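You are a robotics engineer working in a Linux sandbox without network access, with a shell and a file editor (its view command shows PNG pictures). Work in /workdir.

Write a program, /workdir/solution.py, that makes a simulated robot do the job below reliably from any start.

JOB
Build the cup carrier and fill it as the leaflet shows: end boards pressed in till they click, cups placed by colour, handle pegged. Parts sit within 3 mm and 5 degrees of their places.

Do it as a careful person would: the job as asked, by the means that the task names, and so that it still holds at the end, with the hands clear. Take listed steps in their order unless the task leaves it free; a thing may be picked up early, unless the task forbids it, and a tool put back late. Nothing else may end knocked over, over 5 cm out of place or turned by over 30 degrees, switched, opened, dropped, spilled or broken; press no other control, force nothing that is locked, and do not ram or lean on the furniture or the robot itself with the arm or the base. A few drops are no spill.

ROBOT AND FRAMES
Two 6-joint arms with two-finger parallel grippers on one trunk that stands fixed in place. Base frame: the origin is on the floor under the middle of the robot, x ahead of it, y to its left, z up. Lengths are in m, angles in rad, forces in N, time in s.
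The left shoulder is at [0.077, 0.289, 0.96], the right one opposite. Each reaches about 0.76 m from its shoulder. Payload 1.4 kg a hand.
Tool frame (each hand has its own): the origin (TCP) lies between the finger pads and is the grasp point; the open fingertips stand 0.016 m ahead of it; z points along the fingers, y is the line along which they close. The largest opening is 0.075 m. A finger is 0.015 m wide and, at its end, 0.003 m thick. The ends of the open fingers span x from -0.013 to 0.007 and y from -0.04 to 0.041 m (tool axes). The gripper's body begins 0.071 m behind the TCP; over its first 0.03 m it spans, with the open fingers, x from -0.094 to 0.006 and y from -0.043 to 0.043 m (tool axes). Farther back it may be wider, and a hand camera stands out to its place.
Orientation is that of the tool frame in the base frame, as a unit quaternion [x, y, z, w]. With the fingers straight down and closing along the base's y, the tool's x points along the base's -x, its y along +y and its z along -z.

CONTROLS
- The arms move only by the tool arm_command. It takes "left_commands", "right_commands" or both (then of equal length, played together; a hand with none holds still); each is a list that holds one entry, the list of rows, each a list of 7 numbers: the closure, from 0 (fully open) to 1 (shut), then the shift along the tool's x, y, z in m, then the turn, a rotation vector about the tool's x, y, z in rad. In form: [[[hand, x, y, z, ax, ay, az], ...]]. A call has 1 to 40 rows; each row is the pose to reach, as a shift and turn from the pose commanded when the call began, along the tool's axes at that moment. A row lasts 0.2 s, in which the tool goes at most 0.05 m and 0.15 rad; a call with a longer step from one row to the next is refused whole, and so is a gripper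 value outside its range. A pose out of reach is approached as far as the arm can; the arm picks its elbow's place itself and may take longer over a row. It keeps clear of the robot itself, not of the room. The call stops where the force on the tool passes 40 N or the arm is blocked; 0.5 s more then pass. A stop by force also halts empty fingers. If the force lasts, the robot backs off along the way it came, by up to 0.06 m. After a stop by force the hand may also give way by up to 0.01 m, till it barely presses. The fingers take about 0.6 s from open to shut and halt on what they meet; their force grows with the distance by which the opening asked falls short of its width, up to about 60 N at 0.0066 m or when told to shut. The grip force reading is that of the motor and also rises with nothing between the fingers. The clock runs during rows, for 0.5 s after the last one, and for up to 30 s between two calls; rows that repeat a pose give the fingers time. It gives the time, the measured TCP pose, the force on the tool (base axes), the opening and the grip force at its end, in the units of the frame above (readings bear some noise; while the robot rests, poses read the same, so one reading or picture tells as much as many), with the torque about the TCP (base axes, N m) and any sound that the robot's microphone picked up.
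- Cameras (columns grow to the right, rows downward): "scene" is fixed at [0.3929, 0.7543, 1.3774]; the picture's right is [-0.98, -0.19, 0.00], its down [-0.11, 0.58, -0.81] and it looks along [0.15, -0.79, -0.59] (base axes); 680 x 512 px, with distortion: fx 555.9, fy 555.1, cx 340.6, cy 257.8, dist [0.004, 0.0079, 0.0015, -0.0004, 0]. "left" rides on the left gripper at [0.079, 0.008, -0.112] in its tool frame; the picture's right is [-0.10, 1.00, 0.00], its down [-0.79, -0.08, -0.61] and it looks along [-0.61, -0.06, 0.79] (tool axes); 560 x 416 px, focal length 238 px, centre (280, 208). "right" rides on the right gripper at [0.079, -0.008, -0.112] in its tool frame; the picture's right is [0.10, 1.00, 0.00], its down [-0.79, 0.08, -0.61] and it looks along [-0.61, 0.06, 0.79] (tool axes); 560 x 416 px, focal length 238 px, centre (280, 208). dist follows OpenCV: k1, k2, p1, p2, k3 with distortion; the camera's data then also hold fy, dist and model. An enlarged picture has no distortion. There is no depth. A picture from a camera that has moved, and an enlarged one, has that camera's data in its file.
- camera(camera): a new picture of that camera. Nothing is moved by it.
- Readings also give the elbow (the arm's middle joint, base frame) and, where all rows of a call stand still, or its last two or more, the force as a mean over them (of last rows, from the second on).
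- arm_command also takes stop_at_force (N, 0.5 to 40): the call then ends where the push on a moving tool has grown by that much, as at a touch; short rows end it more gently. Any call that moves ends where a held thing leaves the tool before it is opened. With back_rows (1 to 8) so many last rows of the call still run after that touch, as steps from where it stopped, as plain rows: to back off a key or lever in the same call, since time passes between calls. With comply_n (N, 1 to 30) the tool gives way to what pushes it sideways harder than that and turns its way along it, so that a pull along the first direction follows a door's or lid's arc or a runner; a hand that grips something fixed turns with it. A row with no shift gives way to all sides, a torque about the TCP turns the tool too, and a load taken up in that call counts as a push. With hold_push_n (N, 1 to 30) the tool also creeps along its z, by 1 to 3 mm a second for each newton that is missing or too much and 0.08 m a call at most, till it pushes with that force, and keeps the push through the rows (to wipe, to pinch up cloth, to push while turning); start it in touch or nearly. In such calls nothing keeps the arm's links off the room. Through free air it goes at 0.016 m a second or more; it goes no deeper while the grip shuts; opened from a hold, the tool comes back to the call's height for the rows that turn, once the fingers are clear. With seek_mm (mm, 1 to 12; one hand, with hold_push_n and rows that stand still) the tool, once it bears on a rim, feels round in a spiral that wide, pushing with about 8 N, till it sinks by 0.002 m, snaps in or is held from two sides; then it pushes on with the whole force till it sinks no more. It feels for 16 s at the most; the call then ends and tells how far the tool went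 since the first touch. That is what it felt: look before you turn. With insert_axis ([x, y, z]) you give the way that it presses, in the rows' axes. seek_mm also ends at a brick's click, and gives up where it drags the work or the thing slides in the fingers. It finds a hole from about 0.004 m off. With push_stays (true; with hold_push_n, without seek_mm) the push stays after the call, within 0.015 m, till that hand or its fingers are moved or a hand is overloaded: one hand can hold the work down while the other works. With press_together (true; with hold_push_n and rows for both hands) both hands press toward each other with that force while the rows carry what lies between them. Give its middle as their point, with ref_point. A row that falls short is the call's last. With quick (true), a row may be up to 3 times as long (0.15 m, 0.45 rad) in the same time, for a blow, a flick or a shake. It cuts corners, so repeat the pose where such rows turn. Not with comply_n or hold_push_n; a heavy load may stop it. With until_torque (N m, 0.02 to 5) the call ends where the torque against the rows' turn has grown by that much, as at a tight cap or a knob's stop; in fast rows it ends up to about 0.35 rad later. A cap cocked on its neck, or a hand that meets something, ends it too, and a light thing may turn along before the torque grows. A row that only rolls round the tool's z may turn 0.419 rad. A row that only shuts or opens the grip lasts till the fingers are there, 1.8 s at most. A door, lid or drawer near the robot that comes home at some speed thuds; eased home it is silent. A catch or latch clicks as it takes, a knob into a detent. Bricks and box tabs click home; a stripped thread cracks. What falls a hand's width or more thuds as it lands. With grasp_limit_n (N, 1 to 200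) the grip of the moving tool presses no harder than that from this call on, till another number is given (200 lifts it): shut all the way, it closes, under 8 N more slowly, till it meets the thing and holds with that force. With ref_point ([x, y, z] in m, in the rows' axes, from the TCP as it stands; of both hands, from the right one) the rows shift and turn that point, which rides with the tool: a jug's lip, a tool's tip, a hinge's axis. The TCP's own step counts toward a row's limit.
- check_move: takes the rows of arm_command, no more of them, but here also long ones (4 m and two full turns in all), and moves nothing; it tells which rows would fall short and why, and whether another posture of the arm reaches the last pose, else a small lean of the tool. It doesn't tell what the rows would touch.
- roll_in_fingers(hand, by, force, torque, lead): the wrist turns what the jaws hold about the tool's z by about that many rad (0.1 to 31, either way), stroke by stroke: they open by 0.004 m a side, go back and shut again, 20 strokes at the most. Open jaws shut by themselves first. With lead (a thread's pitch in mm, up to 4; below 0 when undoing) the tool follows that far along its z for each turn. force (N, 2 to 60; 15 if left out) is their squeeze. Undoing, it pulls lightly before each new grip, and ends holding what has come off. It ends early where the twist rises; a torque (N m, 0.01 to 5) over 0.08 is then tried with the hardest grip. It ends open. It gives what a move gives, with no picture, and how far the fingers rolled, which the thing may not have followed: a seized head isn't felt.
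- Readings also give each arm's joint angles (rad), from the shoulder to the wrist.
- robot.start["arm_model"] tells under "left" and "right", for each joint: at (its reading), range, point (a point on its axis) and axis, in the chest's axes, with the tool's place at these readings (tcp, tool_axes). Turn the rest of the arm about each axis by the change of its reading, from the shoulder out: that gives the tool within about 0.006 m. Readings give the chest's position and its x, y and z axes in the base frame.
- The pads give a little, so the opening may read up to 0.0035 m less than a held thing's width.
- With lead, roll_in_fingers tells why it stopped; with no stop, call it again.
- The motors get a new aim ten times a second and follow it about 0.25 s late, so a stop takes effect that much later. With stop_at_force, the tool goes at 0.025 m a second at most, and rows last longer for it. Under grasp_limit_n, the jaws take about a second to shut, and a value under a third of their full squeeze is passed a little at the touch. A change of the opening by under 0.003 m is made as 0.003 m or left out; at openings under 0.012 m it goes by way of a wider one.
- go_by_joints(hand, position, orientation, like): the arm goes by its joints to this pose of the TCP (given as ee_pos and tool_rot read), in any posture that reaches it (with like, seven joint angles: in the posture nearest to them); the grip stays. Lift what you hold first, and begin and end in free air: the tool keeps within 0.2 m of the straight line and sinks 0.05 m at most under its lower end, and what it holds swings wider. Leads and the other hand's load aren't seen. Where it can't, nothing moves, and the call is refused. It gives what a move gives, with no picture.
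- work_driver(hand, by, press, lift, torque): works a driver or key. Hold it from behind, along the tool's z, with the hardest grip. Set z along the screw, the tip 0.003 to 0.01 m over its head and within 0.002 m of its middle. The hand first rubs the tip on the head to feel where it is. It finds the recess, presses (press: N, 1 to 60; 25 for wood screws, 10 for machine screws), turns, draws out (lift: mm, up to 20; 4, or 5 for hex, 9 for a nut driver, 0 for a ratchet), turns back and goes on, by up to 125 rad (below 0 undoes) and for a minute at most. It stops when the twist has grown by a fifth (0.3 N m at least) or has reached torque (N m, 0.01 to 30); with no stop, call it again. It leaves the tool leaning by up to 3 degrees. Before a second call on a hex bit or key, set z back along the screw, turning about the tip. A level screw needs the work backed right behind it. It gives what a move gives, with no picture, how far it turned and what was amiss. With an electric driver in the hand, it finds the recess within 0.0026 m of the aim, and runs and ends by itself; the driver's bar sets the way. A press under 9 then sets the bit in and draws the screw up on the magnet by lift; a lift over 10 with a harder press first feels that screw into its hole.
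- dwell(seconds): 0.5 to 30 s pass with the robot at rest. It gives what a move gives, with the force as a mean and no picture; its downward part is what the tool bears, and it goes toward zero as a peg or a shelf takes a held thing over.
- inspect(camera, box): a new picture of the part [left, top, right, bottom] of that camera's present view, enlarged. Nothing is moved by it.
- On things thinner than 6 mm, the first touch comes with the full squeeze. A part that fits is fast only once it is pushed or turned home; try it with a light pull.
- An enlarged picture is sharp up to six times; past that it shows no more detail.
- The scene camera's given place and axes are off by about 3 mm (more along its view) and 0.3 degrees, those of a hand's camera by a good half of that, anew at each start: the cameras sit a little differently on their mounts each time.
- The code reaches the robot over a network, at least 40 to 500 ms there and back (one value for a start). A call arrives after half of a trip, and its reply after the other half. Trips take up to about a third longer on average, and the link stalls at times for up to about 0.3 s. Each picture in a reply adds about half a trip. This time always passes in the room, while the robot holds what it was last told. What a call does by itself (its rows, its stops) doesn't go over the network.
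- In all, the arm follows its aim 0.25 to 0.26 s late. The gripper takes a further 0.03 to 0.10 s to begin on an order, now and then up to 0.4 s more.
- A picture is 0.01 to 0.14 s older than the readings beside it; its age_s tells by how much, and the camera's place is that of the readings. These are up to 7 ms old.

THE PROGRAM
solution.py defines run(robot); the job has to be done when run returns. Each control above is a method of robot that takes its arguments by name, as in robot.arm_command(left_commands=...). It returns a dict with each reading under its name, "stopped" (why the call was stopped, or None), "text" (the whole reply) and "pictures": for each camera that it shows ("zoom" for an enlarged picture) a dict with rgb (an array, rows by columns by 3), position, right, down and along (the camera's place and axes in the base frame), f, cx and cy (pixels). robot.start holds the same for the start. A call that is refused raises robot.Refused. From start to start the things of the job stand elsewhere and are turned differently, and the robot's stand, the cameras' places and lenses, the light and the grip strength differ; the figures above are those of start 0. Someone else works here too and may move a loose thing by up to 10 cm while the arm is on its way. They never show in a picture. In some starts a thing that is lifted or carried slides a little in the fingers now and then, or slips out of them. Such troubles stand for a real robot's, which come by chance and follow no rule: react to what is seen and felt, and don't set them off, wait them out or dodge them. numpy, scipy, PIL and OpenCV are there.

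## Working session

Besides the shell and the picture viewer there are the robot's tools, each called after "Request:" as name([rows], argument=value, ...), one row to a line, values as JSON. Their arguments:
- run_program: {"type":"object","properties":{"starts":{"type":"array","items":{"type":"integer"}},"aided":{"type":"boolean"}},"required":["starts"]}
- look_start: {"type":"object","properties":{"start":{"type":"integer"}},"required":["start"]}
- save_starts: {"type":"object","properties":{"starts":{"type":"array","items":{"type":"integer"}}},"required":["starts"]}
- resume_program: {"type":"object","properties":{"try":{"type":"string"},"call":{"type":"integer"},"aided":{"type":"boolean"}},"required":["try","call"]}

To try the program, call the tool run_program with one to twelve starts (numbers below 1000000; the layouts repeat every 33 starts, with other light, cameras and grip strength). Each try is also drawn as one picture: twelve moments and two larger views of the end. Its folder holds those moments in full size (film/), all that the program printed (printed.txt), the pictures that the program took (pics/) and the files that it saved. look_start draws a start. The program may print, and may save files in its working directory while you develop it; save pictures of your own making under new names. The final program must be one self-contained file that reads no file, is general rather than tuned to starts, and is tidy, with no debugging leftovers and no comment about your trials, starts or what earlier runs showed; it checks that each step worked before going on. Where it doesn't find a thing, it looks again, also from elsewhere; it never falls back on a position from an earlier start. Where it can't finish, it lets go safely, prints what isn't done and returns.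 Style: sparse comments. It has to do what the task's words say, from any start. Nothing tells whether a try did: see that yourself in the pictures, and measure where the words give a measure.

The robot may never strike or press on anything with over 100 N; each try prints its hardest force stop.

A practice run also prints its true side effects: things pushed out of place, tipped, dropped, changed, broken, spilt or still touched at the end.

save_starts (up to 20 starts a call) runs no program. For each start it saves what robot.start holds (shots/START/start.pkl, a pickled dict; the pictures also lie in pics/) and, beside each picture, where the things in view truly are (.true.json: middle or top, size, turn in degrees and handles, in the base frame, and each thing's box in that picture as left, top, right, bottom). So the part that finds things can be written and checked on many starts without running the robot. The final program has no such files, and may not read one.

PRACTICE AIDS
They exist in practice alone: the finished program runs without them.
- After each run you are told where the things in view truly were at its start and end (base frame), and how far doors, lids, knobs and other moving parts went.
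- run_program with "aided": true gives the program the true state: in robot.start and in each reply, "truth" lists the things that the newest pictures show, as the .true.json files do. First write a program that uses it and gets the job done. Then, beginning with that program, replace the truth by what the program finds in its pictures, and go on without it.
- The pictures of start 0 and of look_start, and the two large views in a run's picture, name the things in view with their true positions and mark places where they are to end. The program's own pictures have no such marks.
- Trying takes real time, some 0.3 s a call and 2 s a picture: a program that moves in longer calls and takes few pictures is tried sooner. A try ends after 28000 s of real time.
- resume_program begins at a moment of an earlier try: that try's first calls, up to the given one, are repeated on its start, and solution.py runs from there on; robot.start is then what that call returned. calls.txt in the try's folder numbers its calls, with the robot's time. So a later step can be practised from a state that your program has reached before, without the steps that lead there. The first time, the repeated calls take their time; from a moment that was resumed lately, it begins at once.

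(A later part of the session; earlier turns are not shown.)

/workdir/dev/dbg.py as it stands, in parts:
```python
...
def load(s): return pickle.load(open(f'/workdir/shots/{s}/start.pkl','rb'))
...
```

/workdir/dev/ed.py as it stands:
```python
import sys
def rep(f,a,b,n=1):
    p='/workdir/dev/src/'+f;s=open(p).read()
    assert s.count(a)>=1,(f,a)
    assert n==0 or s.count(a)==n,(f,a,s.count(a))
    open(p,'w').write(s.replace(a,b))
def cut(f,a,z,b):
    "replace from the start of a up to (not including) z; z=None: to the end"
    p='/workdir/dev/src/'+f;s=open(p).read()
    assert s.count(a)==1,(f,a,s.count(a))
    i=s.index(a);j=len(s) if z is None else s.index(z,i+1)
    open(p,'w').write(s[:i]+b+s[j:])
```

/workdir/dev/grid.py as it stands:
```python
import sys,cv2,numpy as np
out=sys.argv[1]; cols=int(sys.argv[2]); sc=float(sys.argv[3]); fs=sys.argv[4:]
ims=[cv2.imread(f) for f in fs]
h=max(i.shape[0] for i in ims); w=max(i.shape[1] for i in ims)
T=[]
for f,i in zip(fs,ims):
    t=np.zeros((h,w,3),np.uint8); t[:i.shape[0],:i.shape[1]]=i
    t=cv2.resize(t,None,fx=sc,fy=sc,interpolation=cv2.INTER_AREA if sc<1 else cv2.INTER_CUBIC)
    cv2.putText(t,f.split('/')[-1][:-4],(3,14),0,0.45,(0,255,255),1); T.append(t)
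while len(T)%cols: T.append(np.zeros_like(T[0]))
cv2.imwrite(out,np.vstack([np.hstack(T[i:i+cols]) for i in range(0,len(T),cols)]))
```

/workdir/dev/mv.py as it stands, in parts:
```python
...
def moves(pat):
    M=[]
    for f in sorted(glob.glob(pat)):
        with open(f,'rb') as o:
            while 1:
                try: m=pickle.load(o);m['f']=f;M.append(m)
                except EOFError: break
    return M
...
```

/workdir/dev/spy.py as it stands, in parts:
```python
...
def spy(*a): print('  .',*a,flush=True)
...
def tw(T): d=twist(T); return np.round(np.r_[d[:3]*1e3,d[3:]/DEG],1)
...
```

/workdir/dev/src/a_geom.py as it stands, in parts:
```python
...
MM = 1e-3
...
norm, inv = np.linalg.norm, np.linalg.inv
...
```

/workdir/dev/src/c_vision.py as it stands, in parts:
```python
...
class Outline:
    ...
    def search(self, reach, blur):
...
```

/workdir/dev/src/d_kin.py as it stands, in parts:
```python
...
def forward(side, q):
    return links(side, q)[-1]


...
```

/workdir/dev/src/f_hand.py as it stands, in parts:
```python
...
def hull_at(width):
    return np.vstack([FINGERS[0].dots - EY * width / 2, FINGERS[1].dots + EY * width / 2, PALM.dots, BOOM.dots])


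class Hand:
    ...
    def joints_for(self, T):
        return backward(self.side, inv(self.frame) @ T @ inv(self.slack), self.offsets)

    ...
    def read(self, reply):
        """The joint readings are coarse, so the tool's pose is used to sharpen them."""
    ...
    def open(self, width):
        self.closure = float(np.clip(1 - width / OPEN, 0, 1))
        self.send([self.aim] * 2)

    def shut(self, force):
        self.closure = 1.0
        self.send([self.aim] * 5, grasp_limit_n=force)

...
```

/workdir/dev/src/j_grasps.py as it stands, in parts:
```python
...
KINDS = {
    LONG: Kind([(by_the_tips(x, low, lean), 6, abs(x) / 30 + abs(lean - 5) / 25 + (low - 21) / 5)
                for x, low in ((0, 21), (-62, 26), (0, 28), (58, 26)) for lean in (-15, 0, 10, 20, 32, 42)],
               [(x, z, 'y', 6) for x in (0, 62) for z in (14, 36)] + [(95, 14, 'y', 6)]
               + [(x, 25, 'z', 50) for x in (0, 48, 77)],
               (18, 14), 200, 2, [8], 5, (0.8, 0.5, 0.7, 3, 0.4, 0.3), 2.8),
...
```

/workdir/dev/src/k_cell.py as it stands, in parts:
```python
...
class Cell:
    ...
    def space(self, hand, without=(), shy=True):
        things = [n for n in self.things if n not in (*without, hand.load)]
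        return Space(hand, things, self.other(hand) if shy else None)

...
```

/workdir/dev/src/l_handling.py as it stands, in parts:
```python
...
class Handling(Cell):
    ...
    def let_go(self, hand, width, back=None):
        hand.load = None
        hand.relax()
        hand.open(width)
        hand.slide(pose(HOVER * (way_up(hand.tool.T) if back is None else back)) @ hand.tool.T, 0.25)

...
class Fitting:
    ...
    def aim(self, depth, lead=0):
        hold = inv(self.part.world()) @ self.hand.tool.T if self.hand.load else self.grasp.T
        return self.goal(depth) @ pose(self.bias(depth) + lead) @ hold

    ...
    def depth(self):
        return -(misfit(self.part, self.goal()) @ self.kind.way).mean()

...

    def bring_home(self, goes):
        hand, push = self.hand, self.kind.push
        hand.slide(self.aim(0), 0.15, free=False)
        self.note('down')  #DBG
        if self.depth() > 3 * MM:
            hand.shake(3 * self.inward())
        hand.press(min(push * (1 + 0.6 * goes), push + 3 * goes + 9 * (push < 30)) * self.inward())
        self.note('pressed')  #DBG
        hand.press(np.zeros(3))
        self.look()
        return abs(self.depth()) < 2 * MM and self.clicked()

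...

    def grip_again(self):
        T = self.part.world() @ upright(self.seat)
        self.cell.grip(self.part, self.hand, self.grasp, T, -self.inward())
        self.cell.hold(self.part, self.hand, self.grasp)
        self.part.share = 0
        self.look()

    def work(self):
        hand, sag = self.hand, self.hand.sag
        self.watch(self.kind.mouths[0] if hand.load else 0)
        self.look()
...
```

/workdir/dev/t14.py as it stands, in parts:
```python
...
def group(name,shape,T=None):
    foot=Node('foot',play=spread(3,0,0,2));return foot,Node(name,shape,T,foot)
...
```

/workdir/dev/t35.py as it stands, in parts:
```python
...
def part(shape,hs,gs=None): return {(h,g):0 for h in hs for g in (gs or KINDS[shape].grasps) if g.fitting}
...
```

```bash
cd /workdir/dev; sed -n 25,195p src/l_handling.py | cut -c1-200; cat > t133.py <<'E'
from dbg import *
r,lo,hi=sys.argv[1],int(sys.argv[2]),int(sys.argv[3])
f=open(r+'/moves.pkl','rb')
while True:
    try: d=pickle.load(f)
    except EOFError: break
    if lo<=d['n']<=hi:
        F=lambda q:forward(d['side'],q)
        print(d['n'],d['side'],'from',tw(F(d['q0'])),'to',tw(F(d['q']))[:3],'goal',tw(F(d['goal']))[:3],d['pace'],d['free'],d['force'],'dq',(d['q']-d['goal']).round(3))
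E
grep -n "^def forward" -A 8 src/d_kin.py
```

```text
class Handling(Cell):
    def look_before(self, part, hand, focus, guesses=()):
        """A look before a grasp; a part that turns out to lie otherwise needs a new plan."""
        was = part.world()
        self.look([(hand, focus)], part, guesses)
        if part.world()[:3, 2] @ was[:3, 2] < 0 or norm((part.world() - was)[:3, 3]) > 0.02:
            raise Upset(f'the {part.name} lies otherwise than it seemed')

    def approach(self, part, hand, grasp, pick):
        """Brings the open hand over a part and looks at it, and at what is round it, from there."""
        relabel(part, pick.part)
        self.make_room(hand, pick.joints[[0, -1]])
        hand.open(grasp.wide)
        tips = apply(pick.part @ grasp.T, hull_at(grasp.wide))[:, 2].min()
        extra = max(corners(part)[:, 2].max() + 0.022 - tips - HOVER, 0)
        self.travel(hand, raised(hand, pick.joints[-1], extra))
        self.look_before(part, hand, np.vstack([corners(part) + 0.06 * d for d in (EX, EY, -EX, -EY)]))
        hand.slide(pose((0.75 * HOVER + extra) * way_up(hand.tool.T)) @ part.world() @ grasp.T)
        lying_peg = part.shape is PEG and abs(part.world()[2, 2]) < 0.05
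        self.look_before(part, hand, corners(part), [END_FOR_END] * int(lying_peg))
        if hand.joints_for(part.world() @ grasp.T)[1] < -0.08:
            raise Upset(f'the {part.name} is farther off than it seemed')

    def grip(self, part, hand, grasp, T, back):
        """Eases the open hand onto a part that is at T, and shuts it."""
        opening = (1 - hand.closure) * OPEN
        for distance, leeway in [(0.02, 1.5)] * 2 + [(0, 0)] + [(0, 1.3)] * 2 * (not grasp.fitting):
            target = pose(distance * back) @ T @ grasp.T
            miss = target[:3, 3] - hand.tool.T[:3, 3]
            if norm(np.cross(miss, back) if distance else miss) > leeway * MM:
                hand.slide(target, 0.25)
        spy('at', tw(inv(T @ grasp.T) @ hand.tool.T))  #DBG
        hand.shut(KINDS[part.shape].squeeze)
        spy('shut', hand.width, tw(inv(T @ grasp.T) @ hand.tool.T))  #DBG
        if abs(hand.width - grasp.width + MM) > 3.5 * MM:
            self.let_go(hand, opening, back)
            self.missed[part] += 1
            raise Upset(f'the {part.name} was missed', None if part.chain()[-1].name != 'foot' else part, 2)

    def let_go(self, hand, width, back=None):
        hand.load = None
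        hand.relax()
        hand.open(width)
        hand.slide(pose(HOVER * (way_up(hand.tool.T) if back is None else back)) @ hand.tool.T, 0.25)

    def hold(self, part, hand, grasp):
        off = twist(inv(hand.tool.T) @ part.world() @ grasp.T) * IN_PLANE
        part.parent = seated(untwist(off), hand.tool, CUP_IN_HAND if KINDS[part.shape] is CUP else IN_HAND)
        part.T, part.share, hand.load, hand.grasp = inv(grasp.T), 1.0, part, grasp
        self.fallen.discard(part)

    def check_hold(self, hand):
        """Where a look has shown that the part slid in the fingers, the plan has to be made anew."""
        part, slid = hand.load, untwist(twist(hand.load.parent.T) * IN_PLANE)
        if has_slid(slid, 8):
            self.hold(part, hand, Grasp(inv(slid @ part.T), hand.grasp.width / MM, 2, hand.grasp.fitting,
                                        spare=KINDS[part.shape].spare))
            raise Slid(f'the {part.name} slid in the fingers')

    def take(self, part, hand, grasp, pick):
        self.approach(part, hand, grasp, pick)
        self.grip(part, hand, grasp, part.world(), way_up(hand.tool.T))
        self.hold(part, hand, grasp)
        holders = [n for n in self.things if n.shape in (RACK, STAND) and stands_in(part, n)]
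        if holders:
            self.draw_out(hand, holders[0])
        else:
            hand.slide(shift(z=HOVER) @ hand.tool.T, free=False)

    def draw_out(self, hand, holder):
        """A part that leans outward jams in its holder, so it is set upright, or else leaned the other way."""
        T, tool = hand.load.world(), hand.tool.T
        inward = unit((holder.middle() - T[:3, 3]) * [1, 1, 0])
        for lean in (0, 2, 4):
            tilt = np.cross(T[:3, 2], EZ + lean * DEG * inward) @ T[:3, :3]
            if norm(tilt) > DEG:
                hand.slide(T @ turn(*tilt) @ inv(T) @ tool, 0.2)
            hand.slide(shift(z=HOVER) @ hand.tool.T, free=False)
            if not self.came_along(hand, holder):
                return
            hand.slide(tool, 0.2)
        raise Upset(f'the {hand.load.name} is stuck in the {holder.name}', hand.load)

    def came_along(self, hand, holder):
        """Whether the holder, with what stands in it, shows better lifted than where it stood."""
        views, family = [hand.view(corners(holder), self.other(hand).body)], self.family(holder)
        foot, was, shares = holder.parent, holder.parent.T, [0, 0]
        for height, stages in ((0, COARSE), (0, WIDE), (HOVER - 0.015, WIDE), (HOVER, WIDE)):
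            foot.T = shift(z=height) @ was
            fit = Fit(views, family, self.things, {foot: spread(4, 8, 5, 2) if height else LOOSE}, stages)
            lifted = int(foot.T[2, 3] > was[2, 3] + 0.015)
            shares[lifted] = max(shares[lifted], fit.support(family)[0])
        foot.T = was
        spy('along', holder.name, np.round(shares, 2))  #DBG
        spy_views(views, [holder], self.things)  #DBG
        return shares[0] < min(0.7, shares[1] - 0.08)

    def lower(self, hand, option):
        """Brings what the hand holds down onto the bare table."""
        part = hand.load
        self.make_room(hand, option.joints[[0, -1]])
        self.travel(hand, option.joints[-1])
        self.look([(hand, np.vstack([corners(part), corners(part, option.part)]))], part)
        self.check_hold(hand)
        for height in (0.015, 0.002):
            hand.slide(shift(z=height) @ option.part @ inv(part.world()) @ hand.tool.T, 0.2, free=height > 0.01)
        hand.press(-3.5 * EZ)

    def set_down(self, hand, option):
        part = hand.load
        self.lower(hand, option)
        heading = math.atan2(*part.world()[1::-1, 2]) if part.shape is PEG else yaw_of(option.part)
        part.parent = Node('foot', T=flat(*part.world()[:2, 3], heading), play=LOOSE)
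        part.T = RESTS[part.shape][0][0]
        self.let_go(hand, hand.grasp.wide)
        self.look([(hand, corners(part))], part)

    def hand_over(self, giver, joints, grasp, spin, start):
        """Holds a part out in the air, where the other hand, coming from the joint angles `start`, takes it."""
        part, taker = giver.load, self.other(giver)
        self.park(taker)
        self.travel(giver, joints)
        taker.open(grasp.wide)
        if not self.try_travel(taker, start):
            raise Upset(f'the {taker.name} hand has no clear way')
        for distance in (0.035, None):
            self.look([(hand, corners(part)) for hand in self.hands], part)
            if distance:
                taker.slide(part.world() @ spin @ grasp.T @ shift(z=-distance), 0.25)
        self.grip(part, taker, grasp, part.world() @ spin, -taker.tool.T[:3, 2])
        part.T = part.T @ spin
        self.hold(part, taker, grasp)
        self.let_go(giver, giver.grasp.wide, -giver.tool.T[:3, 2])
        self.park(giver)

    def drag(self, handle, hand, grasp, pick, stations):
        """Slides the carrier over the table through the stations, by one of its own parts."""
        foot = handle.chain()[-1]
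        start = foot.T
        self.make_room(hand, hand.joints_for(stations @ inv(start) @ pick.part @ grasp.T)[0])
        self.approach(handle, hand, grasp, pick)
        self.grip(handle, hand, grasp, handle.world() @ upright(handle.parent), EZ)
        hold = inv(foot.T) @ hand.tool.T
        tools = stations @ inv(start) @ foot.T @ hold
        try:
            hand.drive(hand.joints_for(tools)[0], 0.25, -3 * EZ, free=False)
            lag = levelled(tools[-1] @ inv(hold)) @ inv(levelled(hand.tool.T @ inv(hold)))
            spy('dragged', tw(inv(tools[-1]) @ hand.tool.T), hand.force)  #DBG
            hand.slide(between(tools[-1], lag @ tools[-1], 0.8), 0.2, -3 * EZ, free=False)
            spy('dragged', tw(inv(tools[-1]) @ hand.tool.T), hand.force)  #DBG
            hand.relax()
        finally:
            foot.T = levelled(hand.tool.T @ inv(hold))
            self.let_go(hand, grasp.narrow)
        self.look([(hand, corners(self.family(handle)[0]))], handle, LEANS[:2 * (handle.shape is LONG)])

    def sweep(self, part, hand, joints, T):
        """Draws the shut fingers through the joints, so that they bring a part to about T."""
        self.make_room(hand, joints)
        hand.open(0)
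        self.travel(hand, joints[0])
        tools, was = np.array([hand.pose_at(q) for q in joints[1:]]), part.world()
        self.look([(hand, corners(part))], part)
        tools = pose(apply(part.world() @ inv(was), tools[0, :3, 3]) - tools[0, :3, 3]) @ tools
        for height in (0.022, 0):
            hand.slide(shift(z=height) @ tools[0], 0.25)
        hand.drive(np.clip(hand.joints_for(tools[1:])[0], Q_LOW, Q_HIGH), 0.25, free=False)
        part.parent.T, self.missed[part] = T @ inv(part.T), 0
        hand.open(OPEN)
        self.find_again(part)

19:def forward(side, q):
20-    return links(side, q)[-1]
21-
22-
23-def joint_rates(side, q):
24-    frames = links(side, q)
25-    axes = np.array([sign * F[:3, k] for F, k, sign in zip(frames, (2, 1, 1, 1, 0, 2), (-side, 1, 1, 1, side, side))])
26-    arms = frames[-1][:3, 3] - np.array([F[:3, 3] for F in frames[:6]])
27-    return np.r_[np.cross(axes, arms).T, axes.T]
```

```bash
cd /workdir/dev; python grid.py v/a.png 1 1.0 ../runs/047_start196/look0434.jpg ../runs/047_start196/look0439.jpg ../runs/047_start196/look0454.jpg; sed -n 436,452p ../runs/047_start196/calls.txt | cut -c1-260
```

```text
436 817.8 s arm_command
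437 820.3 s arm_command
438 820.5 s inspect
439 820.7 s inspect
440 823.3 s arm_command
441 824.5 s arm_command
442 826.2 s arm_command
443 830.4 s arm_command
444 831.5 s arm_command
445 837.4 s arm_command
446 839.8 s arm_command
447 851.9 s arm_command
448 854.0 s arm_command
449 861.2 s arm_command
450 862.9 s arm_command
451 864.6 s arm_command
452 872.0 s arm_command
```

```bash
cd /workdir/dev; python t133.py ../runs/047_start196 432 458 | cut -c1-260; python grid.py v/a.png 1 1.0 ../runs/047_start196/look0439.jpg ../runs/047_start196/look0454.jpg
```

```text
432 -1 from [333.   93.4 838.4 -89.2 114.5  31.8] to [333.8  93.9 835.1] goal [333.5  93.7 834. ] 0.15 True [-0.2 -0.5  1.1] dq [-0.001 -0.    -0.006  0.008 -0.004 -0.001]
435 -1 from [333.8  93.9 835.1 -89.1 114.5  31.8] to [334.6  93.4 835.4] goal [333.8  93.9 835.1] 1.0 False [-0.5  0.1 -1.7] dq [-0.003 -0.001  0.002 -0.003 -0.003 -0.   ]
437 -1 from [334.5  93.5 835.4 -89.  114.3  32. ] to [337.   93.1 879.4] goal [334.5  92.4 880.3] 0.25 True [-0.5 -0.3 -0.7] dq [-0.005  0.004  0.003 -0.015 -0.005  0.001]
440 -1 from [337.   93.1 879.4 -88.6 114.   32.3] to [336.1  97.6 855.3] goal [335.4  94.9 851.9] 0.25 True [0.2 0.6 0.8] dq [-0.    -0.007  0.005 -0.018 -0.008  0.003]
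441 -1 from [336.1  97.6 855.3 -88.5 114.   32.4] to [335.7  95.8 852.9] goal [335.4  94.9 851.9] 0.25 True [-1.7 -1.   0.2] dq [-0.001 -0.001  0.001 -0.005 -0.005  0.002]
442 -1 from [335.7  95.8 852.9 -88.8 114.7  32. ] to [337.9 104.6 849.2] goal [335.4  95.4 831.9] 0.25 True [-1.  -1.1  3.9] dq [ 0.002 -0.024 -0.017 -0.003 -0.015  0.004]
444 -1 from [336.2 102.2 840.4 -88.2 113.1  32.7] to [336.5 101.8 841.1] goal [336.2 102.2 840.4] 1.0 False [-0.1 -0.6  0.3] dq [-0.001 -0.002 -0.     0.002 -0.001 -0.001]
446 -1 from [337.9 100.6 840.7 -87.9 113.3  32.3] to [337.   95.8 876.1] goal [337.9  99.5 885.7] 0.25 True [ 0.2 -0.2 -1.5] dq [-0.002  0.015  0.008 -0.     0.003 -0.003]
448 -1 from [337.3  95.3 877.5 -88.4 114.6  32.1] to [334.3  91.4 906.8] goal [337.3  94.5 912.4] 0.6 True [-0.9 -1.4 -2.5] dq [ 0.001  0.004  0.008  0.007  0.    -0.001]
449 -1 from [334.3  91.4 906.8 -89.  115.6  31.8] to [ 345.  -139.5  886.4] goal [ 343.4 -139.8  885.8] 1 True [ 1.8  1.1 -1.5] dq [ 0.002  0.    -0.003 -0.004  0.006 -0.009]
450 -1 from [ 345.  -139.5  886.4   59.8  155.8    0.5] to [ 359.8 -117.8  875. ] goal [ 343.5 -139.1  850.8] 0.45 True [0.9 2.7 5.2] dq [ 0.004 -0.041 -0.034 -0.034 -0.058  0.008]
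451 -1 from [ 359.8 -117.8  875.    60.3  154.    10.6] to [ 343.4 -142.2  884. ] goal [ 345.  -139.5  886.4] 0.5 True [ 1.4  1.2 -1.6] dq [-0.     0.002  0.006  0.002  0.01   0.001]
453 -1 from [ 344.  -142.1  885.6   59.8  155.5   -0.3] to [ 350.5 -131.9  879.1] goal [ 342.9 -138.4  850.8] 1 True [-1.4 -1.5 21.6] dq [ 0.003 -0.056 -0.048  0.051 -0.008 -0.005]
455 -1 from [ 350.5 -131.9  879.1   59.6  154.8    4.2] to [ 349.1 -130.3  830.3] goal [ 352.  -128.7  838.7] 0.3 True [-0.9 -0.6 -0.4] dq [ 0.     0.014  0.019 -0.022  0.001  0.006]
457 -1 from [ 349.1 -130.3  830.3   61.4  156.7   -0.1] to [ 348.4 -130.4  822.2] goal [ 350.4 -129.6  805.4] 0.25 True [-1.5 -0.1 15.8] dq [ 0.    -0.038 -0.029  0.077 -0.001 -0.004]
```

View /workdir/dev/v/a.png

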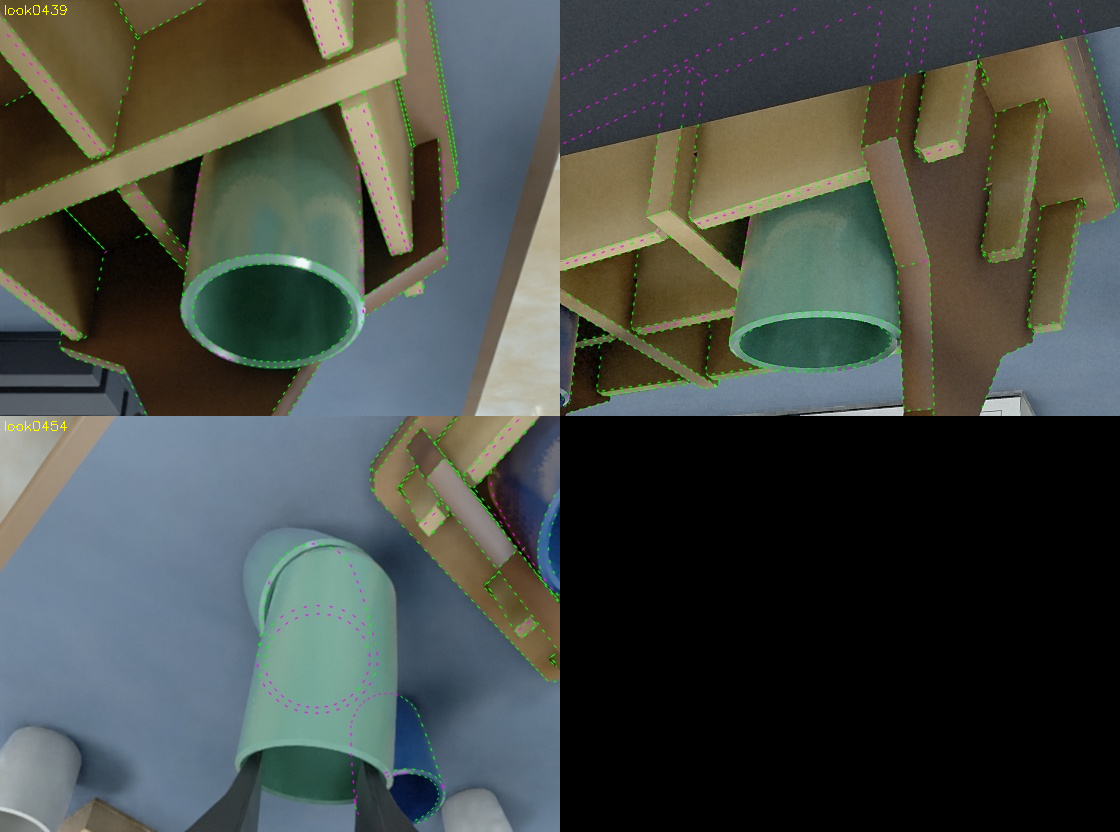

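```bash
cd /workdir/dev; cat > t134.py <<'E'
import glob,re
import numpy as np
rows=[];big=[]
for d in sorted(glob.glob('/workdir/runs/04[0-9]_start*')+glob.glob('/workdir/runs/03[4-9]_start*')):
    try: L=open(d+'/log.txt').read().split('\n')
    except: continue
    what=''
    for i,l in enumerate(L):
        if m:=re.search(r'(PLAN|SALVAGE|SITS) ([a-z]+ ?(?:slat|board|cup|bar)?)',l): what=m.group(1)+' '+m.group(2)
        if ' drag ' in l and 'None' not in l: what='DRAG'
        if 'review' in l: what='MEND'
        if re.search(r's at \[',l):
            v=np.array(re.search(r'\[([^\]]*)\]',l).group(1).split(),float)
            w=L[i+1].split()[3] if 'shut' in L[i+1] else L[i+2][:60]
            rows.append((what,np.linalg.norm(v[:3])))
            if np.linalg.norm(v[:3])>5.5: big.append((d[-12:],l.split()[0],what,v[:3].tolist(),w,'MISSED' if any('missed' in x for x in L[i:i+4]) else ''))
for k in sorted({r[0] for r in rows}):
    a=np.array([r[1] for r in rows if r[0]==k]);print(k,len(a),np.percentile(a,[50,90,99]).round(1),a.max().round(1))
for b in big: print(*b)
E
python t134.py; grep -n "^CUPS\|def cup\|CUP_" -A 3 src/b_shapes.py | cut -c1-200; grep -n "    def open" -A 22 src/f_hand.py; grep -n "    def slide" -A 22 src/f_hand.py
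```

```text
DRAG 147 [2.  3.7 5.5] 6.7
MEND 59 [2.  3.1 3.8] 3.9
PLAN blue cup 172 [1.7 3.1 4.9] 5.4
PLAN cross slat 262 [1.4 2.9 4.8] 5.5
PLAN end board 173 [2.  3.6 4.7] 4.9
PLAN green cup 165 [1.4 2.8 4.4] 17.2
PLAN handle bar 118 [1.8 3.4 4.9] 5.2
PLAN long slat 265 [1.7 3.2 4.9] 6.2
PLAN peg  222 [1.5 3.  4.5] 5.8
PLAN white cup 175 [1.7 3.2 5. ] 6.3
SALVAGE cross slat 10 [1.3 3.3 3.5] 3.5
SALVAGE end board 9 [2.4 4.1 5.8] 6.0
SALVAGE green cup 4 [1.9 2.5 2.5] 2.5
SALVAGE handle bar 10 [1.9 5.6 5.9] 5.9
SALVAGE long slat 6 [1.4 2.  2.2] 2.2
SALVAGE white cup 3 [0.8 0.9 0.9] 0.9
SITS blue cup 68 [3.2 5.7 7.2] 7.3
SITS green cup 64 [ 3.7  5.3 12.3] 19.4
SITS handle bar 5 [1.6 2.2 2.3] 2.3
SITS long slat 1 [4.1 4.1 4.1] 4.1
SITS peg  133 [1.9 3.  4.2] 4.4
SITS white cup 29 [3.2 5.4 6.4] 6.7
/034_start78 430 SALVAGE end board [-2.7, 2.7, -4.6] 0.0 MISSED
/034_start80 1137 PLAN peg  [-3.7, 2.8, -3.4] 0.0126 
/034_start84 490 SITS blue cup [-4.3, 1.1, -5.8] 0.0479 
/034_start85 520 SITS white cup [-2.5, -1.6, -6.0] 0.0478 
/034_start87 542 SITS green cup [-4.8, 2.8, -3.9] 0.0473 
/035_start90 523 SITS green cup [-3.3, -0.2, -4.7] 0.048 
/035_start93 469 SITS blue cup [-3.0, -2.6, -4.0] 0.048 
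/035_start98 551 SITS white cup [-4.4, -1.1, -3.5] 0.0478 
036_start101 386 SITS green cup [-1.1, 2.6, -4.9] 0.048 
036_start107 544 SITS blue cup [-0.3, 2.1, -6.8] 0.0475 
036_start120 457 DRAG [-2.4, -2.1, -4.8] 0.0073 
036_start120 775 SITS green cup [-7.6, 0.9, -2.9] 0.0481 
040_start117 526 SITS blue cup [-3.6, 0.7, -4.4] 0.0473 
040_start121 569 SITS blue cup [-2.4, -1.9, -4.8] 0.0483 
040_start129 580 PLAN white cup [-4.5, -0.8, -4.3] 0.0475 
043_start126 161 PLAN cross slat [-3.0, -1.7, -4.3] 0.007 
043_start128 583 SITS blue cup [-4.5, -2.8, -4.2] 0.0472 
043_start133 646 SALVAGE handle bar [-1.7, -0.7, -5.3] 0.0133 
043_start133 677 SALVAGE handle bar [5.9, 0.5, -0.4] 0.0 MISSED
046_start148 743 SITS white cup [-3.6, -2.4, -3.4] 0.0477 
046_start150 506 SITS blue cup [-3.7, 0.6, -4.9] 0.0476 
046_start153 147 PLAN long slat [-2.9, -2.4, -4.1] 0.0052 
046_start153 238 PLAN cross slat [4.7, 1.5, 2.5] 0.0073 
046_start153 422 SITS blue cup [-3.8, 0.5, -5.4] 0.0473 
047_start169 153 DRAG [2.2, 5.4, 3.2] 0.0053 
047_start181 67 PLAN long slat [-2.6, 0.9, -5.6] 0.0051 
047_start196 442 SITS green cup [-17.8, 0.2, -7.8] 0.0 MISSED
047_start196 457 PLAN green cup [-2.6, -1.7, -16.9] 0.0 MISSED
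125:CUP_WALL = [(18.6, 0), (21.7, 8), (23.5, 36), (24.4, 72), (21.3, 72), (0.1, 8)]
126-
127-BASE = Shape(solid([oblong(116, 77, z, cut=5) for z in (0, 14)], pockets=(
128-    [pocket(107.5, 3.4, 0, y, 1) for y in (-PITCH, 0, PITCH)]
--
141:CUPS = {hue: Shape(solid([circle(r, z) for r, z in CUP_WALL]), hue) for hue in ('blue', 'white', 'green')}
142-RACK = Shape(block(-56, 56, -125, 125, 0, 20), 'dark')
143-LEAFLET = Shape(solid([oblong(2, 210, 0, 2), oblong(2, 210, 265, 142)]), 'white', 8)
144-STAND = Shape(solid([oblong(50, 22, z) for z in (0, 30)],
178:    def open(self, width):
179-        self.closure = float(np.clip(1 - width / OPEN, 0, 1))
180-        self.send([self.aim] * 2)
181-
182-    def shut(self, force):
183-        self.closure = 1.0
184-        self.send([self.aim] * 5, grasp_limit_n=force)
185-
186-    def view(self, focus=None, hiders=()):
187-        """A picture, enlarged about the points `focus` as far as the camera has them in view."""
188-        size = self.lens.size
189-        uv = np.array([[0, 0], size]) if focus is None else np.clip(self.lens.project(focus), 0, size)
190-        part = max((np.ptp(uv, axis=0) + 24) / size)
191-        if part > 0.9:
192-            picture = self.robot.camera(camera=self.name)['pictures'][self.name]
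193-        else:
194-            half = max(part, 0.25) * size / 2
195-            middle = np.clip((uv.min(0) + uv.max(0)) / 2, half, size - half)
196-            box = np.round(np.r_[middle - half, middle + half]).astype(int).tolist()
197-            picture = self.robot.inspect(camera=self.name, box=box)['pictures']['zoom']
198-        view = View(picture, self.eye, [*self.lens.body, *hiders], self.cloth)
199-        view.zoom, self.cloth = view.f / self.lens.f, view.cloth
200-        return view
168:    def slide(self, T, pace=0.3, push=(0, 0, 0), free=True):
169-        self.drive(self.straight(T, self.q if free else self.goal), pace, push, free)
170-
171-    def relax(self):
172-        self.goal = self.q
173-        self.drive(self.q, free=False)
174-
175-    def press(self, push):
176-        self.drive(self.goal, push=push, free=False)
177-
178-    def open(self, width):
179-        self.closure = float(np.clip(1 - width / OPEN, 0, 1))
180-        self.send([self.aim] * 2)
181-
182-    def shut(self, force):
183-        self.closure = 1.0
184-        self.send([self.aim] * 5, grasp_limit_n=force)
185-
186-    def view(self, focus=None, hiders=()):
187-        """A picture, enlarged about the points `focus` as far as the camera has them in view."""
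188-        size = self.lens.size
189-        uv = np.array([[0, 0], size]) if focus is None else np.clip(self.lens.project(focus), 0, size)
190-        part = max((np.ptp(uv, axis=0) + 24) / size)
```

```bash
cd /workdir/dev; sed -n 246,316p src/m_job.py | cut -c1-200; sed -n 95,167p src/f_hand.py | cut -c1-200; cat src/i_space.py | cut -c1-200 | sed -n 1,45p
```

```text
        spy('rake', round(best[0], 1), best[1] and (tw(bar.world()), tw(best[1][2]), best[1][0].name, best[1][1][1]))  #DBG
        return best[1]

    def shift_carrier(self, plan):
        self.drags += 1
        self.drag(*plan)
        if any(map(self.fitted, self.cups)):
            self.touch_up()

    def put(self, hand, option, seat):
        self.make_room(hand, option.joints)
        fit_in(self, hand.load, hand, hand.grasp, seat)
        self.drags = 0

    def set_right(self, part):
        """Goes back to a part that seems not to be home in its seat; tells whether it had to be touched."""
        seat = part.parent
        goal = seat.parent.world() @ seat.seat
        options = reach(self.spaces(part), part.shape, [goal], True)
        if not options:
            return False
        unfit = 20 * (part.shape is PEG)
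        hand, grasp = min(options, key=lambda k: k[1].cost + options[k].cost + unfit * slanting(k[1]))
        relabel(part, part.world() @ inv(goal) @ options[hand, grasp].part)
        self.make_room(hand, options[hand, grasp].joints)
        hand.open(grasp.narrow)
        return fit_in(self, part, hand, grasp, seat)

    def review(self):
        """Looks at the whole carrier with both hands, and tells which parts seem off their places."""
        carrier = self.family(self.base)
        tops = np.vstack([apply(n.world(), n.shape.dots[n.shape.facing[:, 2] > 0.9][::15])
                          for n in carrier if n.shape.hue != 'wood'])
        hands = [hand for hand in self.hands if self.watch(hand, tops, [self.other(hand).q])] or self.hands
        self.look([(hand, np.vstack([corners(n) for n in carrier])) for hand in hands], self.base)
        spy('review', [(n.name, round(off_by(n) / MM, 1)) for n in carrier[1:]])  #DBG
        return [n for n in carrier[1:] if off_by(n) > self.leeway(n) + 0.2 * MM]

    def mend(self, parts):
        """Sets right the first of the parts that a closer look finds off its place; tells whether there was one."""
        for part in parts:
            part = self.pegs[0] if part is self.bar and self.fitted(self.pegs[0]) else part
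            self.mends[part] += 1
            if self.mends[part] <= 4 and self.set_right(part):
                return True
        return False

    def touch_up(self):
        while self.mend(self.review()):
            pass

    def count(self, trouble):
        """How often a trouble has come since the last part went in."""
        key = trouble, sum(map(len, self.left()))
        self.troubles[key] += 1
        if self.troubles[key] > 6:
            raise Failed(f'{trouble}, time and again')
        return self.troubles[key]

    def renew_hold(self, hand, anyhow=True):
        """Gets another grasp on a held part, by way of the table or of the other hand."""
        part = hand.load
        goes = self.count(f'the {part.name} is held amiss')
        *_, option = self.plan_relay(part, self.picks(part), self.puts(part))
        if option:
            self.set_down(hand, option)
        elif goes != 4 and (plan := self.plan_handover(hand)):
            self.hand_over(hand, *plan)
        elif anyhow:
            self.put_aside(hand)
            raise Upset(f'the {part.name} had to be put aside', part)
            step = twist(inv(last) @ T)
            n = int(max(norm(step[:3]) / 0.048, norm(step[3:]) / 0.14)) + 1
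            rows += [between(last, T, (k + 1) / n) for k in range(n)]
            last = T
        for k in range(0, len(rows), 40):
            self.play([self.aim] + rows[k:k + 40], options)

    def play(self, poses, options):
        rows = [[self.closure, *twist(inv(poses[0]) @ T).tolist()] for T in poses[1:]]
        reply = self.robot.arm_command(**{self.name + '_commands': [rows]}, **options)
        self.aim, stopped = poses[-1], reply['stopped']
        self.read(reply)
        self.heard += ' '.join(line for line in reply['text'].splitlines() if line.startswith('heard'))
        spy_reply(self, reply)  #DBG
        if stopped:
            self.aim = forward(self.side, self.q)
        elif short := re.search(r'out of reach.*?\(row (\d+): ([^;]*);(?: short by ([\d.]+) m)?', reply['text']):
            reached, asked = poses[int(short[1]) - 1:][:2]
            self.aim = between(asked, reached, min(1, float(short[3] or 1) / (norm((asked - reached)[:3, 3]) + 1e-6)))
            stopped = short[2]
        if stopped:
            self.goal, self.push, self.adrift = self.q, np.zeros(3), True
        if self.load and ('left the tool' in reply['text'] or self.width < 0.5 * self.grasp.width):
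            raise Upset(f'the {self.load.name} slipped out of the {self.name} hand', self.load)
        if stopped:
            raise Stopped(f'the {self.name} arm was stopped: {stopped}')

    def friction(self, q):
        return FRICTION + FRICTION_PER_REACH * norm(joint_rates(self.side, q)[:3, 0])

    def command(self, q, push):
        q = q + self.sag + joint_rates(self.side, q)[:3].T @ push / STIFFNESS
        return forward(self.side, np.clip(q, Q_LOW + 0.004, Q_HIGH - 0.004))

    def shake(self, push, vigour=1.0, rows=12):
        """Jiggles all joints just past their friction while pushing lightly, so that a part slips into its seat."""
        t = np.arange(1, rows + 1)[:, None]
        waves = np.sin(2 * math.pi * t / SHAKE_PERIODS + 1e4 * self.q) * np.minimum(np.minimum(t, rows - t) / 2, 1)
        self.push, self.way = np.array(push, float), np.zeros(6)
        self.send([self.command(self.goal + w * vigour * SHAKE * self.friction(self.goal), self.push) for w in waves])

    def drive(self, path, pace=1.0, push=(0, 0, 0), free=True):
        """Eases the joints along a path, leading them by what friction holds back and by what `push` (N) needs."""
        path = np.vstack([self.q if free else self.goal, path])
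        path = np.vstack([path[0]] + [np.linspace(a, b, int(abs(b - a).max() / 0.05) + 2)[1:]
                                      for a, b in zip(path, path[1:])])
        poses = [forward(self.side, q) for q in path]
        steps = np.array([twist(inv(a) @ b) for a, b in zip(poses, poses[1:])])
        effort = np.r_[0, np.cumsum(np.maximum(norm(steps[:, :3], axis=1) / 0.035, norm(steps[:, 3:], axis=1) / 0.1)
                                    + 1e-9)] / pace
        u = np.linspace(0, 1, int(max(1.5 * effort[-1], norm(push - self.push) / 2.5)) + 3)[1:]
        u = u * u * (3 - 2 * u)
        rows = np.array([np.interp(u * effort[-1], effort, column) for column in path.T]).T
        aims, run = [], np.zeros(6)
        for q, change, s in zip(rows, np.diff(np.vstack([path[0], rows]), axis=0), u):
            self.way = np.clip(self.way + change / 2e-3, -1, 1)
            run = np.where(run * change >= 0, run, 0) + change
            drag = self.friction(q) * np.sign(run) * (abs(run) > CLOSE_ENOUGH)
            aims.append(self.command(q + drag, self.push + s * (push - self.push)))
        self.goal, self.push = path[-1], np.array(push, float)
        before = self.q  #DBG
        self.send(aims)
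        spy_move(self, before, drag, pace, free)  #DBG
        if free:
            shortfall = np.clip(self.goal - self.q, -0.012, 0.012) * (drag != 0)
            self.sag = np.clip(self.sag + SAG_GAIN * shortfall, -0.03, 0.03)

    def straight(self, T, start):
        start = self.pose_at(start)
        count = int(norm(T[:3, 3] - start[:3, 3]) / 0.01) + 1
        q = self.joints_for(np.array([between(start, T, (k + 1) / count) for k in range(count)]))[0]
        return np.clip(q, Q_LOW, Q_HIGH)

# ---------------------------------------------------------------- where a hand can go

FAR_OFF = 0.03
TIGHT = 3.5 * MM


class Space:
    """How far a hand, with what it carries, stays from the things, the table and the rest of the robot."""

    def __init__(self, hand, things, other=None):
        self.hand, self.shyness = hand, 0.035
        self.things = tree_of(*(n.dots() for n in things))
        self.other = other and tree_of(*(n.dots() for n in other.body))
        self.trunk = tree_of(TRUNK.dots)

    def arm(self, q):
        return np.vstack([apply(T, s.dots) for s, T in zip(LIMBS, self.hand.limbs_at(q))])

    def apart(self, q, hull):
        """How much farther from the other arm this one is than it has to be."""
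        return min(nearest(self.other, apply(self.hand.pose_at(q), hull[::3]), self.shyness),
                   nearest(self.other, self.arm(q), max(self.shyness, 0.025)))

    def gap(self, q, hull, floor=TABLE):
        X, arm = apply(self.hand.pose_at(q), hull), self.arm(q)
        return min(X[:, 2].min() - floor, nearest(self.things, X), nearest(self.things, arm),
                   nearest(self.trunk, np.vstack([X[::3], arm[-len(LIMBS[2].dots):]]), 0.014),
                   self.apart(q, hull) if self.other else FAR_OFF)

    def passes(self, path, hull, least):
        legs = [np.linspace(a, b, int(abs(b - a) @ [30, 30, 25, 18, 15, 8]) + 2) for a, b in zip(path, path[1:])]
        shuffled = np.random.default_rng(0).permutation(np.vstack([path[0], *legs]))
        return all(self.gap(q, hull) >= least for q in shuffled)


def tree_of(*clouds):
    return cKDTree(np.vstack(clouds), balanced_tree=False, compact_nodes=False)


def nearest(tree, X, margin=0.0):
    bound = FAR_OFF + margin
    for points in (X[::13], X):
        bound = min(bound, tree.query(points, distance_upper_bound=bound)[0].min())
    return bound - margin
```

```bash
cd /workdir/dev; cat > t135.py <<'E'
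import glob,re
import numpy as np
rows=[]
vec=lambda l:np.array(re.search(r'\[([^\]]*)\]',l).group(1).split(),float)
for d in sorted(glob.glob('/workdir/runs/04[0-9]_start*')):
    try: L=open(d+'/log.txt').read().split('\n')
    except: continue
    gap=None
    for i,l in enumerate(L):
        if m:=re.search(r'PLAN \w+ cup .*\] (\S+) (\S+) \[',l): gap=float(m.group(2))
        if re.search(r'SITS \w+ cup',l):
            s=[x for x in L[i-6:i] if ' seen ' in x]
            if len(s)>1: rows.append([*vec(s[-2])[:3],*vec(s[-1])[:3],gap*1e3,float(l.split()[-1])*1e3])
R=np.array(rows);D=R[:,3:6]-R[:,:3]
print(len(R),'shift mean',D.mean(0).round(2),'std',D.std(0).round(2),'before std',R[:,:3].std(0).round(2))
print('abs pct x',np.percentile(abs(D[:,0]),[50,75,90,97]).round(1),'y',np.percentile(abs(D[:,1]),[50,75,90,97]).round(1))
print('gap pct',np.percentile(R[:,6],[5,25,50,75,95]).round(1),'off>1.7',(R[:,7]>1.7).mean())
E
python t135.py; grep -n "def hull_at" -B2 -A 16 src/*.py | cut -c1-200
```

```text
442 shift mean [ 0.43 -0.02 -0.58] std [0.87 0.66 0.54] before std [0.58 0.54 0.55]
abs pct x [0.5 1.  1.4 2.4] y [0.4 0.7 1.1 1.5]
gap pct [ 4.8  6.3  8.5 13.7 13.9] off>1.7 0.248868778280543
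src/f_hand.py-13-
src/f_hand.py-14-
src/f_hand.py:15:def hull_at(width):
src/f_hand.py-16-    return np.vstack([FINGERS[0].dots - EY * width / 2, FINGERS[1].dots + EY * width / 2, PALM.dots, BOOM.dots])
src/f_hand.py-17-
src/f_hand.py-18-
src/f_hand.py-19-class Hand:
src/f_hand.py-20-    """Keeps the tool's true pose, from the readings and what the pictures showed to be amiss with them."""
src/f_hand.py-21-
src/f_hand.py-22-    def __init__(self, robot, name, side):
src/f_hand.py-23-        self.robot, self.name, self.side = robot, name, side
src/f_hand.py-24-        self.tool = Node(name, play=spread(2.5, 2.5, 0.4, 0.4))
src/f_hand.py-25-        self.eye = Node('camera', parent=self.tool)
src/f_hand.py-26-        self.fingers = [Node('finger', shape, parent=self.tool) for shape in FINGERS]
src/f_hand.py-27-        self.gripper = self.fingers + [Node('palm', shape, parent=self.tool) for shape in (PALM, BOOM)]
src/f_hand.py-28-        self.limbs = [Node('limb', shape) for shape in LIMBS]
src/f_hand.py-29-        self.body = self.gripper + self.limbs
src/f_hand.py-30-        self.frame, self.offsets, self.slack = np.eye(4), np.zeros(6), np.eye(4)
src/f_hand.py-31-        self.way, self.push = np.zeros(6), np.zeros(3)
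```

```bash
cd /workdir/dev; cat > e46.py <<'E'
from ed import *
rep('l_handling.py','''        """Eases the open hand onto a part that is at T, and shuts it."""
''','''        """Eases the open hand onto a part that is at T, and shuts it; after a miss it draws back barely open."""
''')
rep('l_handling.py','''        hand.shut(KINDS[part.shape].squeeze)
        spy('shut',''','''        if norm((target - hand.tool.T)[:3, 3]) < 0.01:
            hand.shut(KINDS[part.shape].squeeze)
        spy('shut',''')
rep('l_handling.py','''            self.let_go(hand, opening, back)
''','''            self.let_go(hand, min(opening, hand.width + 0.01), back)
''')
rep('l_handling.py','''    def bring_home(self, goes):
        if self.depth() > 6 * MM:
''','''    def grip_again(self):
        """The fingers share the room that there is between this cup and what is next to it."""
        hand, narrow = self.hand, self.grasp.narrow
        room = self.cell.space(hand, [self.part], False).gap(hand.joints_for(self.aim(0))[0], hull_at(narrow), 0)
        hand.open(narrow + np.clip(room - 2.5 * MM, 0, 8 * MM))
        super().grip_again()

    def bring_home(self, goes):
        if self.depth() > 6 * MM:
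''')
E
python e46.py; OMP_NUM_THREADS=1 python t74.py 047 | cut -c1-220; cd ../runs; grep -n "PLAN handle bar" 047_*/log.txt | cut -c1-130
```

```text
047_start169 g1.2/1.7 g1.4/1.4 w1.4/1.4 w0.5/1.0 b0.6/1.1 b1.1/1.2 bar1.0/0.4 peg0.4/0.3 peg1.1/0.8t1
047_start176 g1.4/0.9 g0.9/1.5 w1.1/0.9 w1.0/1.4 b0.9/0.7 b1.3/1.1 bar1.0/0.4 peg0.6/0.3t1 peg1.5/0.7t2
047_start181 g1.1/1.5 g1.1/1.4 w1.2/1.1 w0.5/0.0 b2.5/1.6 b1.8/1.2 bar1.4/1.3 peg0.7/0.9t2 peg1.4/1.5t2
047_start182 g2.4/1.6 g0.6/0.7 w0.2/0.1 w1.3/1.0 b1.3/0.8 b0.8/1.0 bar1.1/1.3 peg0.8/1.1t1 peg0.7/1.2t1
047_start183 g0.7/1.1 g1.1/1.1 w0.9/1.1 w2.2/1.9 b0.8/0.8 b0.8/1.3 bar0.5/0.7 peg0.1/0.5t2 peg0.9/0.7
047_start184 g0.6/0.4 g1.7/1.4 w0.6/0.8 w0.7/1.0 b1.3/1.7 b0.1/0.2 bar0.7/0.7 peg0.9/1.1 peg0.6/0.8t1
047_start187 g0.3/0.7 g1.7/1.5 w1.5/1.6 w1.0/1.1 b1.7/1.3 b2.1/1.1 bar1.1/0.2 peg1.2/0.1t2 peg0.8/0.5
047_start188 g0.8/0.8 g0.5/1.2 w1.9/0.7 w0.7/0.2 b0.8/1.5 b1.5/1.9 bar2.2/1.6 peg2.2/1.9 peg1.8/2.1t2
047_start189 g0.8/0.9 g1.3/1.5 w0.2/1.4 w1.4/0.5 b1.4/1.1 b1.3/1.8 bar1.5/1.1 peg1.7/1.4t1 peg1.4/1.0t2
047_start191 g0.8/0.9 g1.5/1.9 w1.5/1.1 w2.4/2.3 b1.0/1.2 b0.9/1.0 bar1.2/1.0 peg1.2/1.1 peg1.5/1.3
047_start193 g0.5/0.9 g1.8/1.6 w1.4/0.5 w0.5/0.6 b1.6/1.4 b1.3/1.8 bar0.8/1.0 peg1.4/1.1t1 peg0.8/0.9t1
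047_start196 b1.9/0.0
047_start169/log.txt:536:701 1344s PLAN handle bar right True 9.0 [-117.7    0.    10.7    0.   138.     0. ] 0.02249999850165929 
047_start176/log.txt:533:676 1291s PLAN handle bar right False 7.9 [ -3.4   0.   11.6   0.  165.    0. ] 0.022499999627705658 0.02
047_start176/log.txt:543:697 1334s PLAN handle bar left True 5.8 [-116.4    0.    11.3    0.   145.     0. ] 0.022500000708798318 
047_start181/log.txt:642:818 1333s PLAN handle bar right True 8.1 [-116.4    0.    11.3    0.   145.     0. ] 0.010132828901319842
047_start182/log.txt:555:708 1167s PLAN handle bar right False 15.3 [-108.8    0.    10.5  180.    -0.     0. ] 0.0224999943010186
047_start182/log.txt:565:729 1211s PLAN handle bar right True 6.1 [-117.7    0.    10.7    0.   138.     0. ] 0.018863396780859402
047_start183/log.txt:519:671 1192s PLAN handle bar left True 5.9 [-117.7    0.    10.7    0.   138.     0. ] 0.022499976661857657 
047_start184/log.txt:546:724 1343s PLAN handle bar left True 5.1 [-116.4    0.    11.3    0.   145.     0. ] 0.022499989409164756 
047_start184/log.txt:556:738 1365s PLAN handle bar left True 5.2 [-116.4    0.    11.3    0.   145.     0. ] 0.022499999976253182 
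047_start187/log.txt:516:664 1078s PLAN handle bar left True 8.3 [-116.4    0.    11.3    0.   145.     0. ] 0.022499973280296626 
047_start188/log.txt:527:678 1424s PLAN handle bar right True 6.5 [-116.4    0.    11.3    0.   145.     0. ] 0.01803058128015252 
047_start189/log.txt:490:618 1080s PLAN handle bar right True 6.3 [-116.4    0.    11.3    0.   145.     0. ] 0.016771803118249592
047_start191/log.txt:575:734 1285s PLAN handle bar right False 10.1 [-53.4   0.   11.6   0.  165.    0. ] 0.02249999683717263 0.01
047_start191/log.txt:585:754 1325s PLAN handle bar left True 6.8 [-116.4    0.    11.3    0.   145.     0. ] 0.021690856668162665 
047_start193/log.txt:554:716 1304s PLAN handle bar right False 6.7 [ -3.4   0.   11.6   0.  165.    0. ] 0.021831768869262705 0.02
047_start193/log.txt:564:741 1348s PLAN handle bar right True 5.9 [-116.4    0.    11.3    0.   145.     0. ] 0.017467281875436037
```

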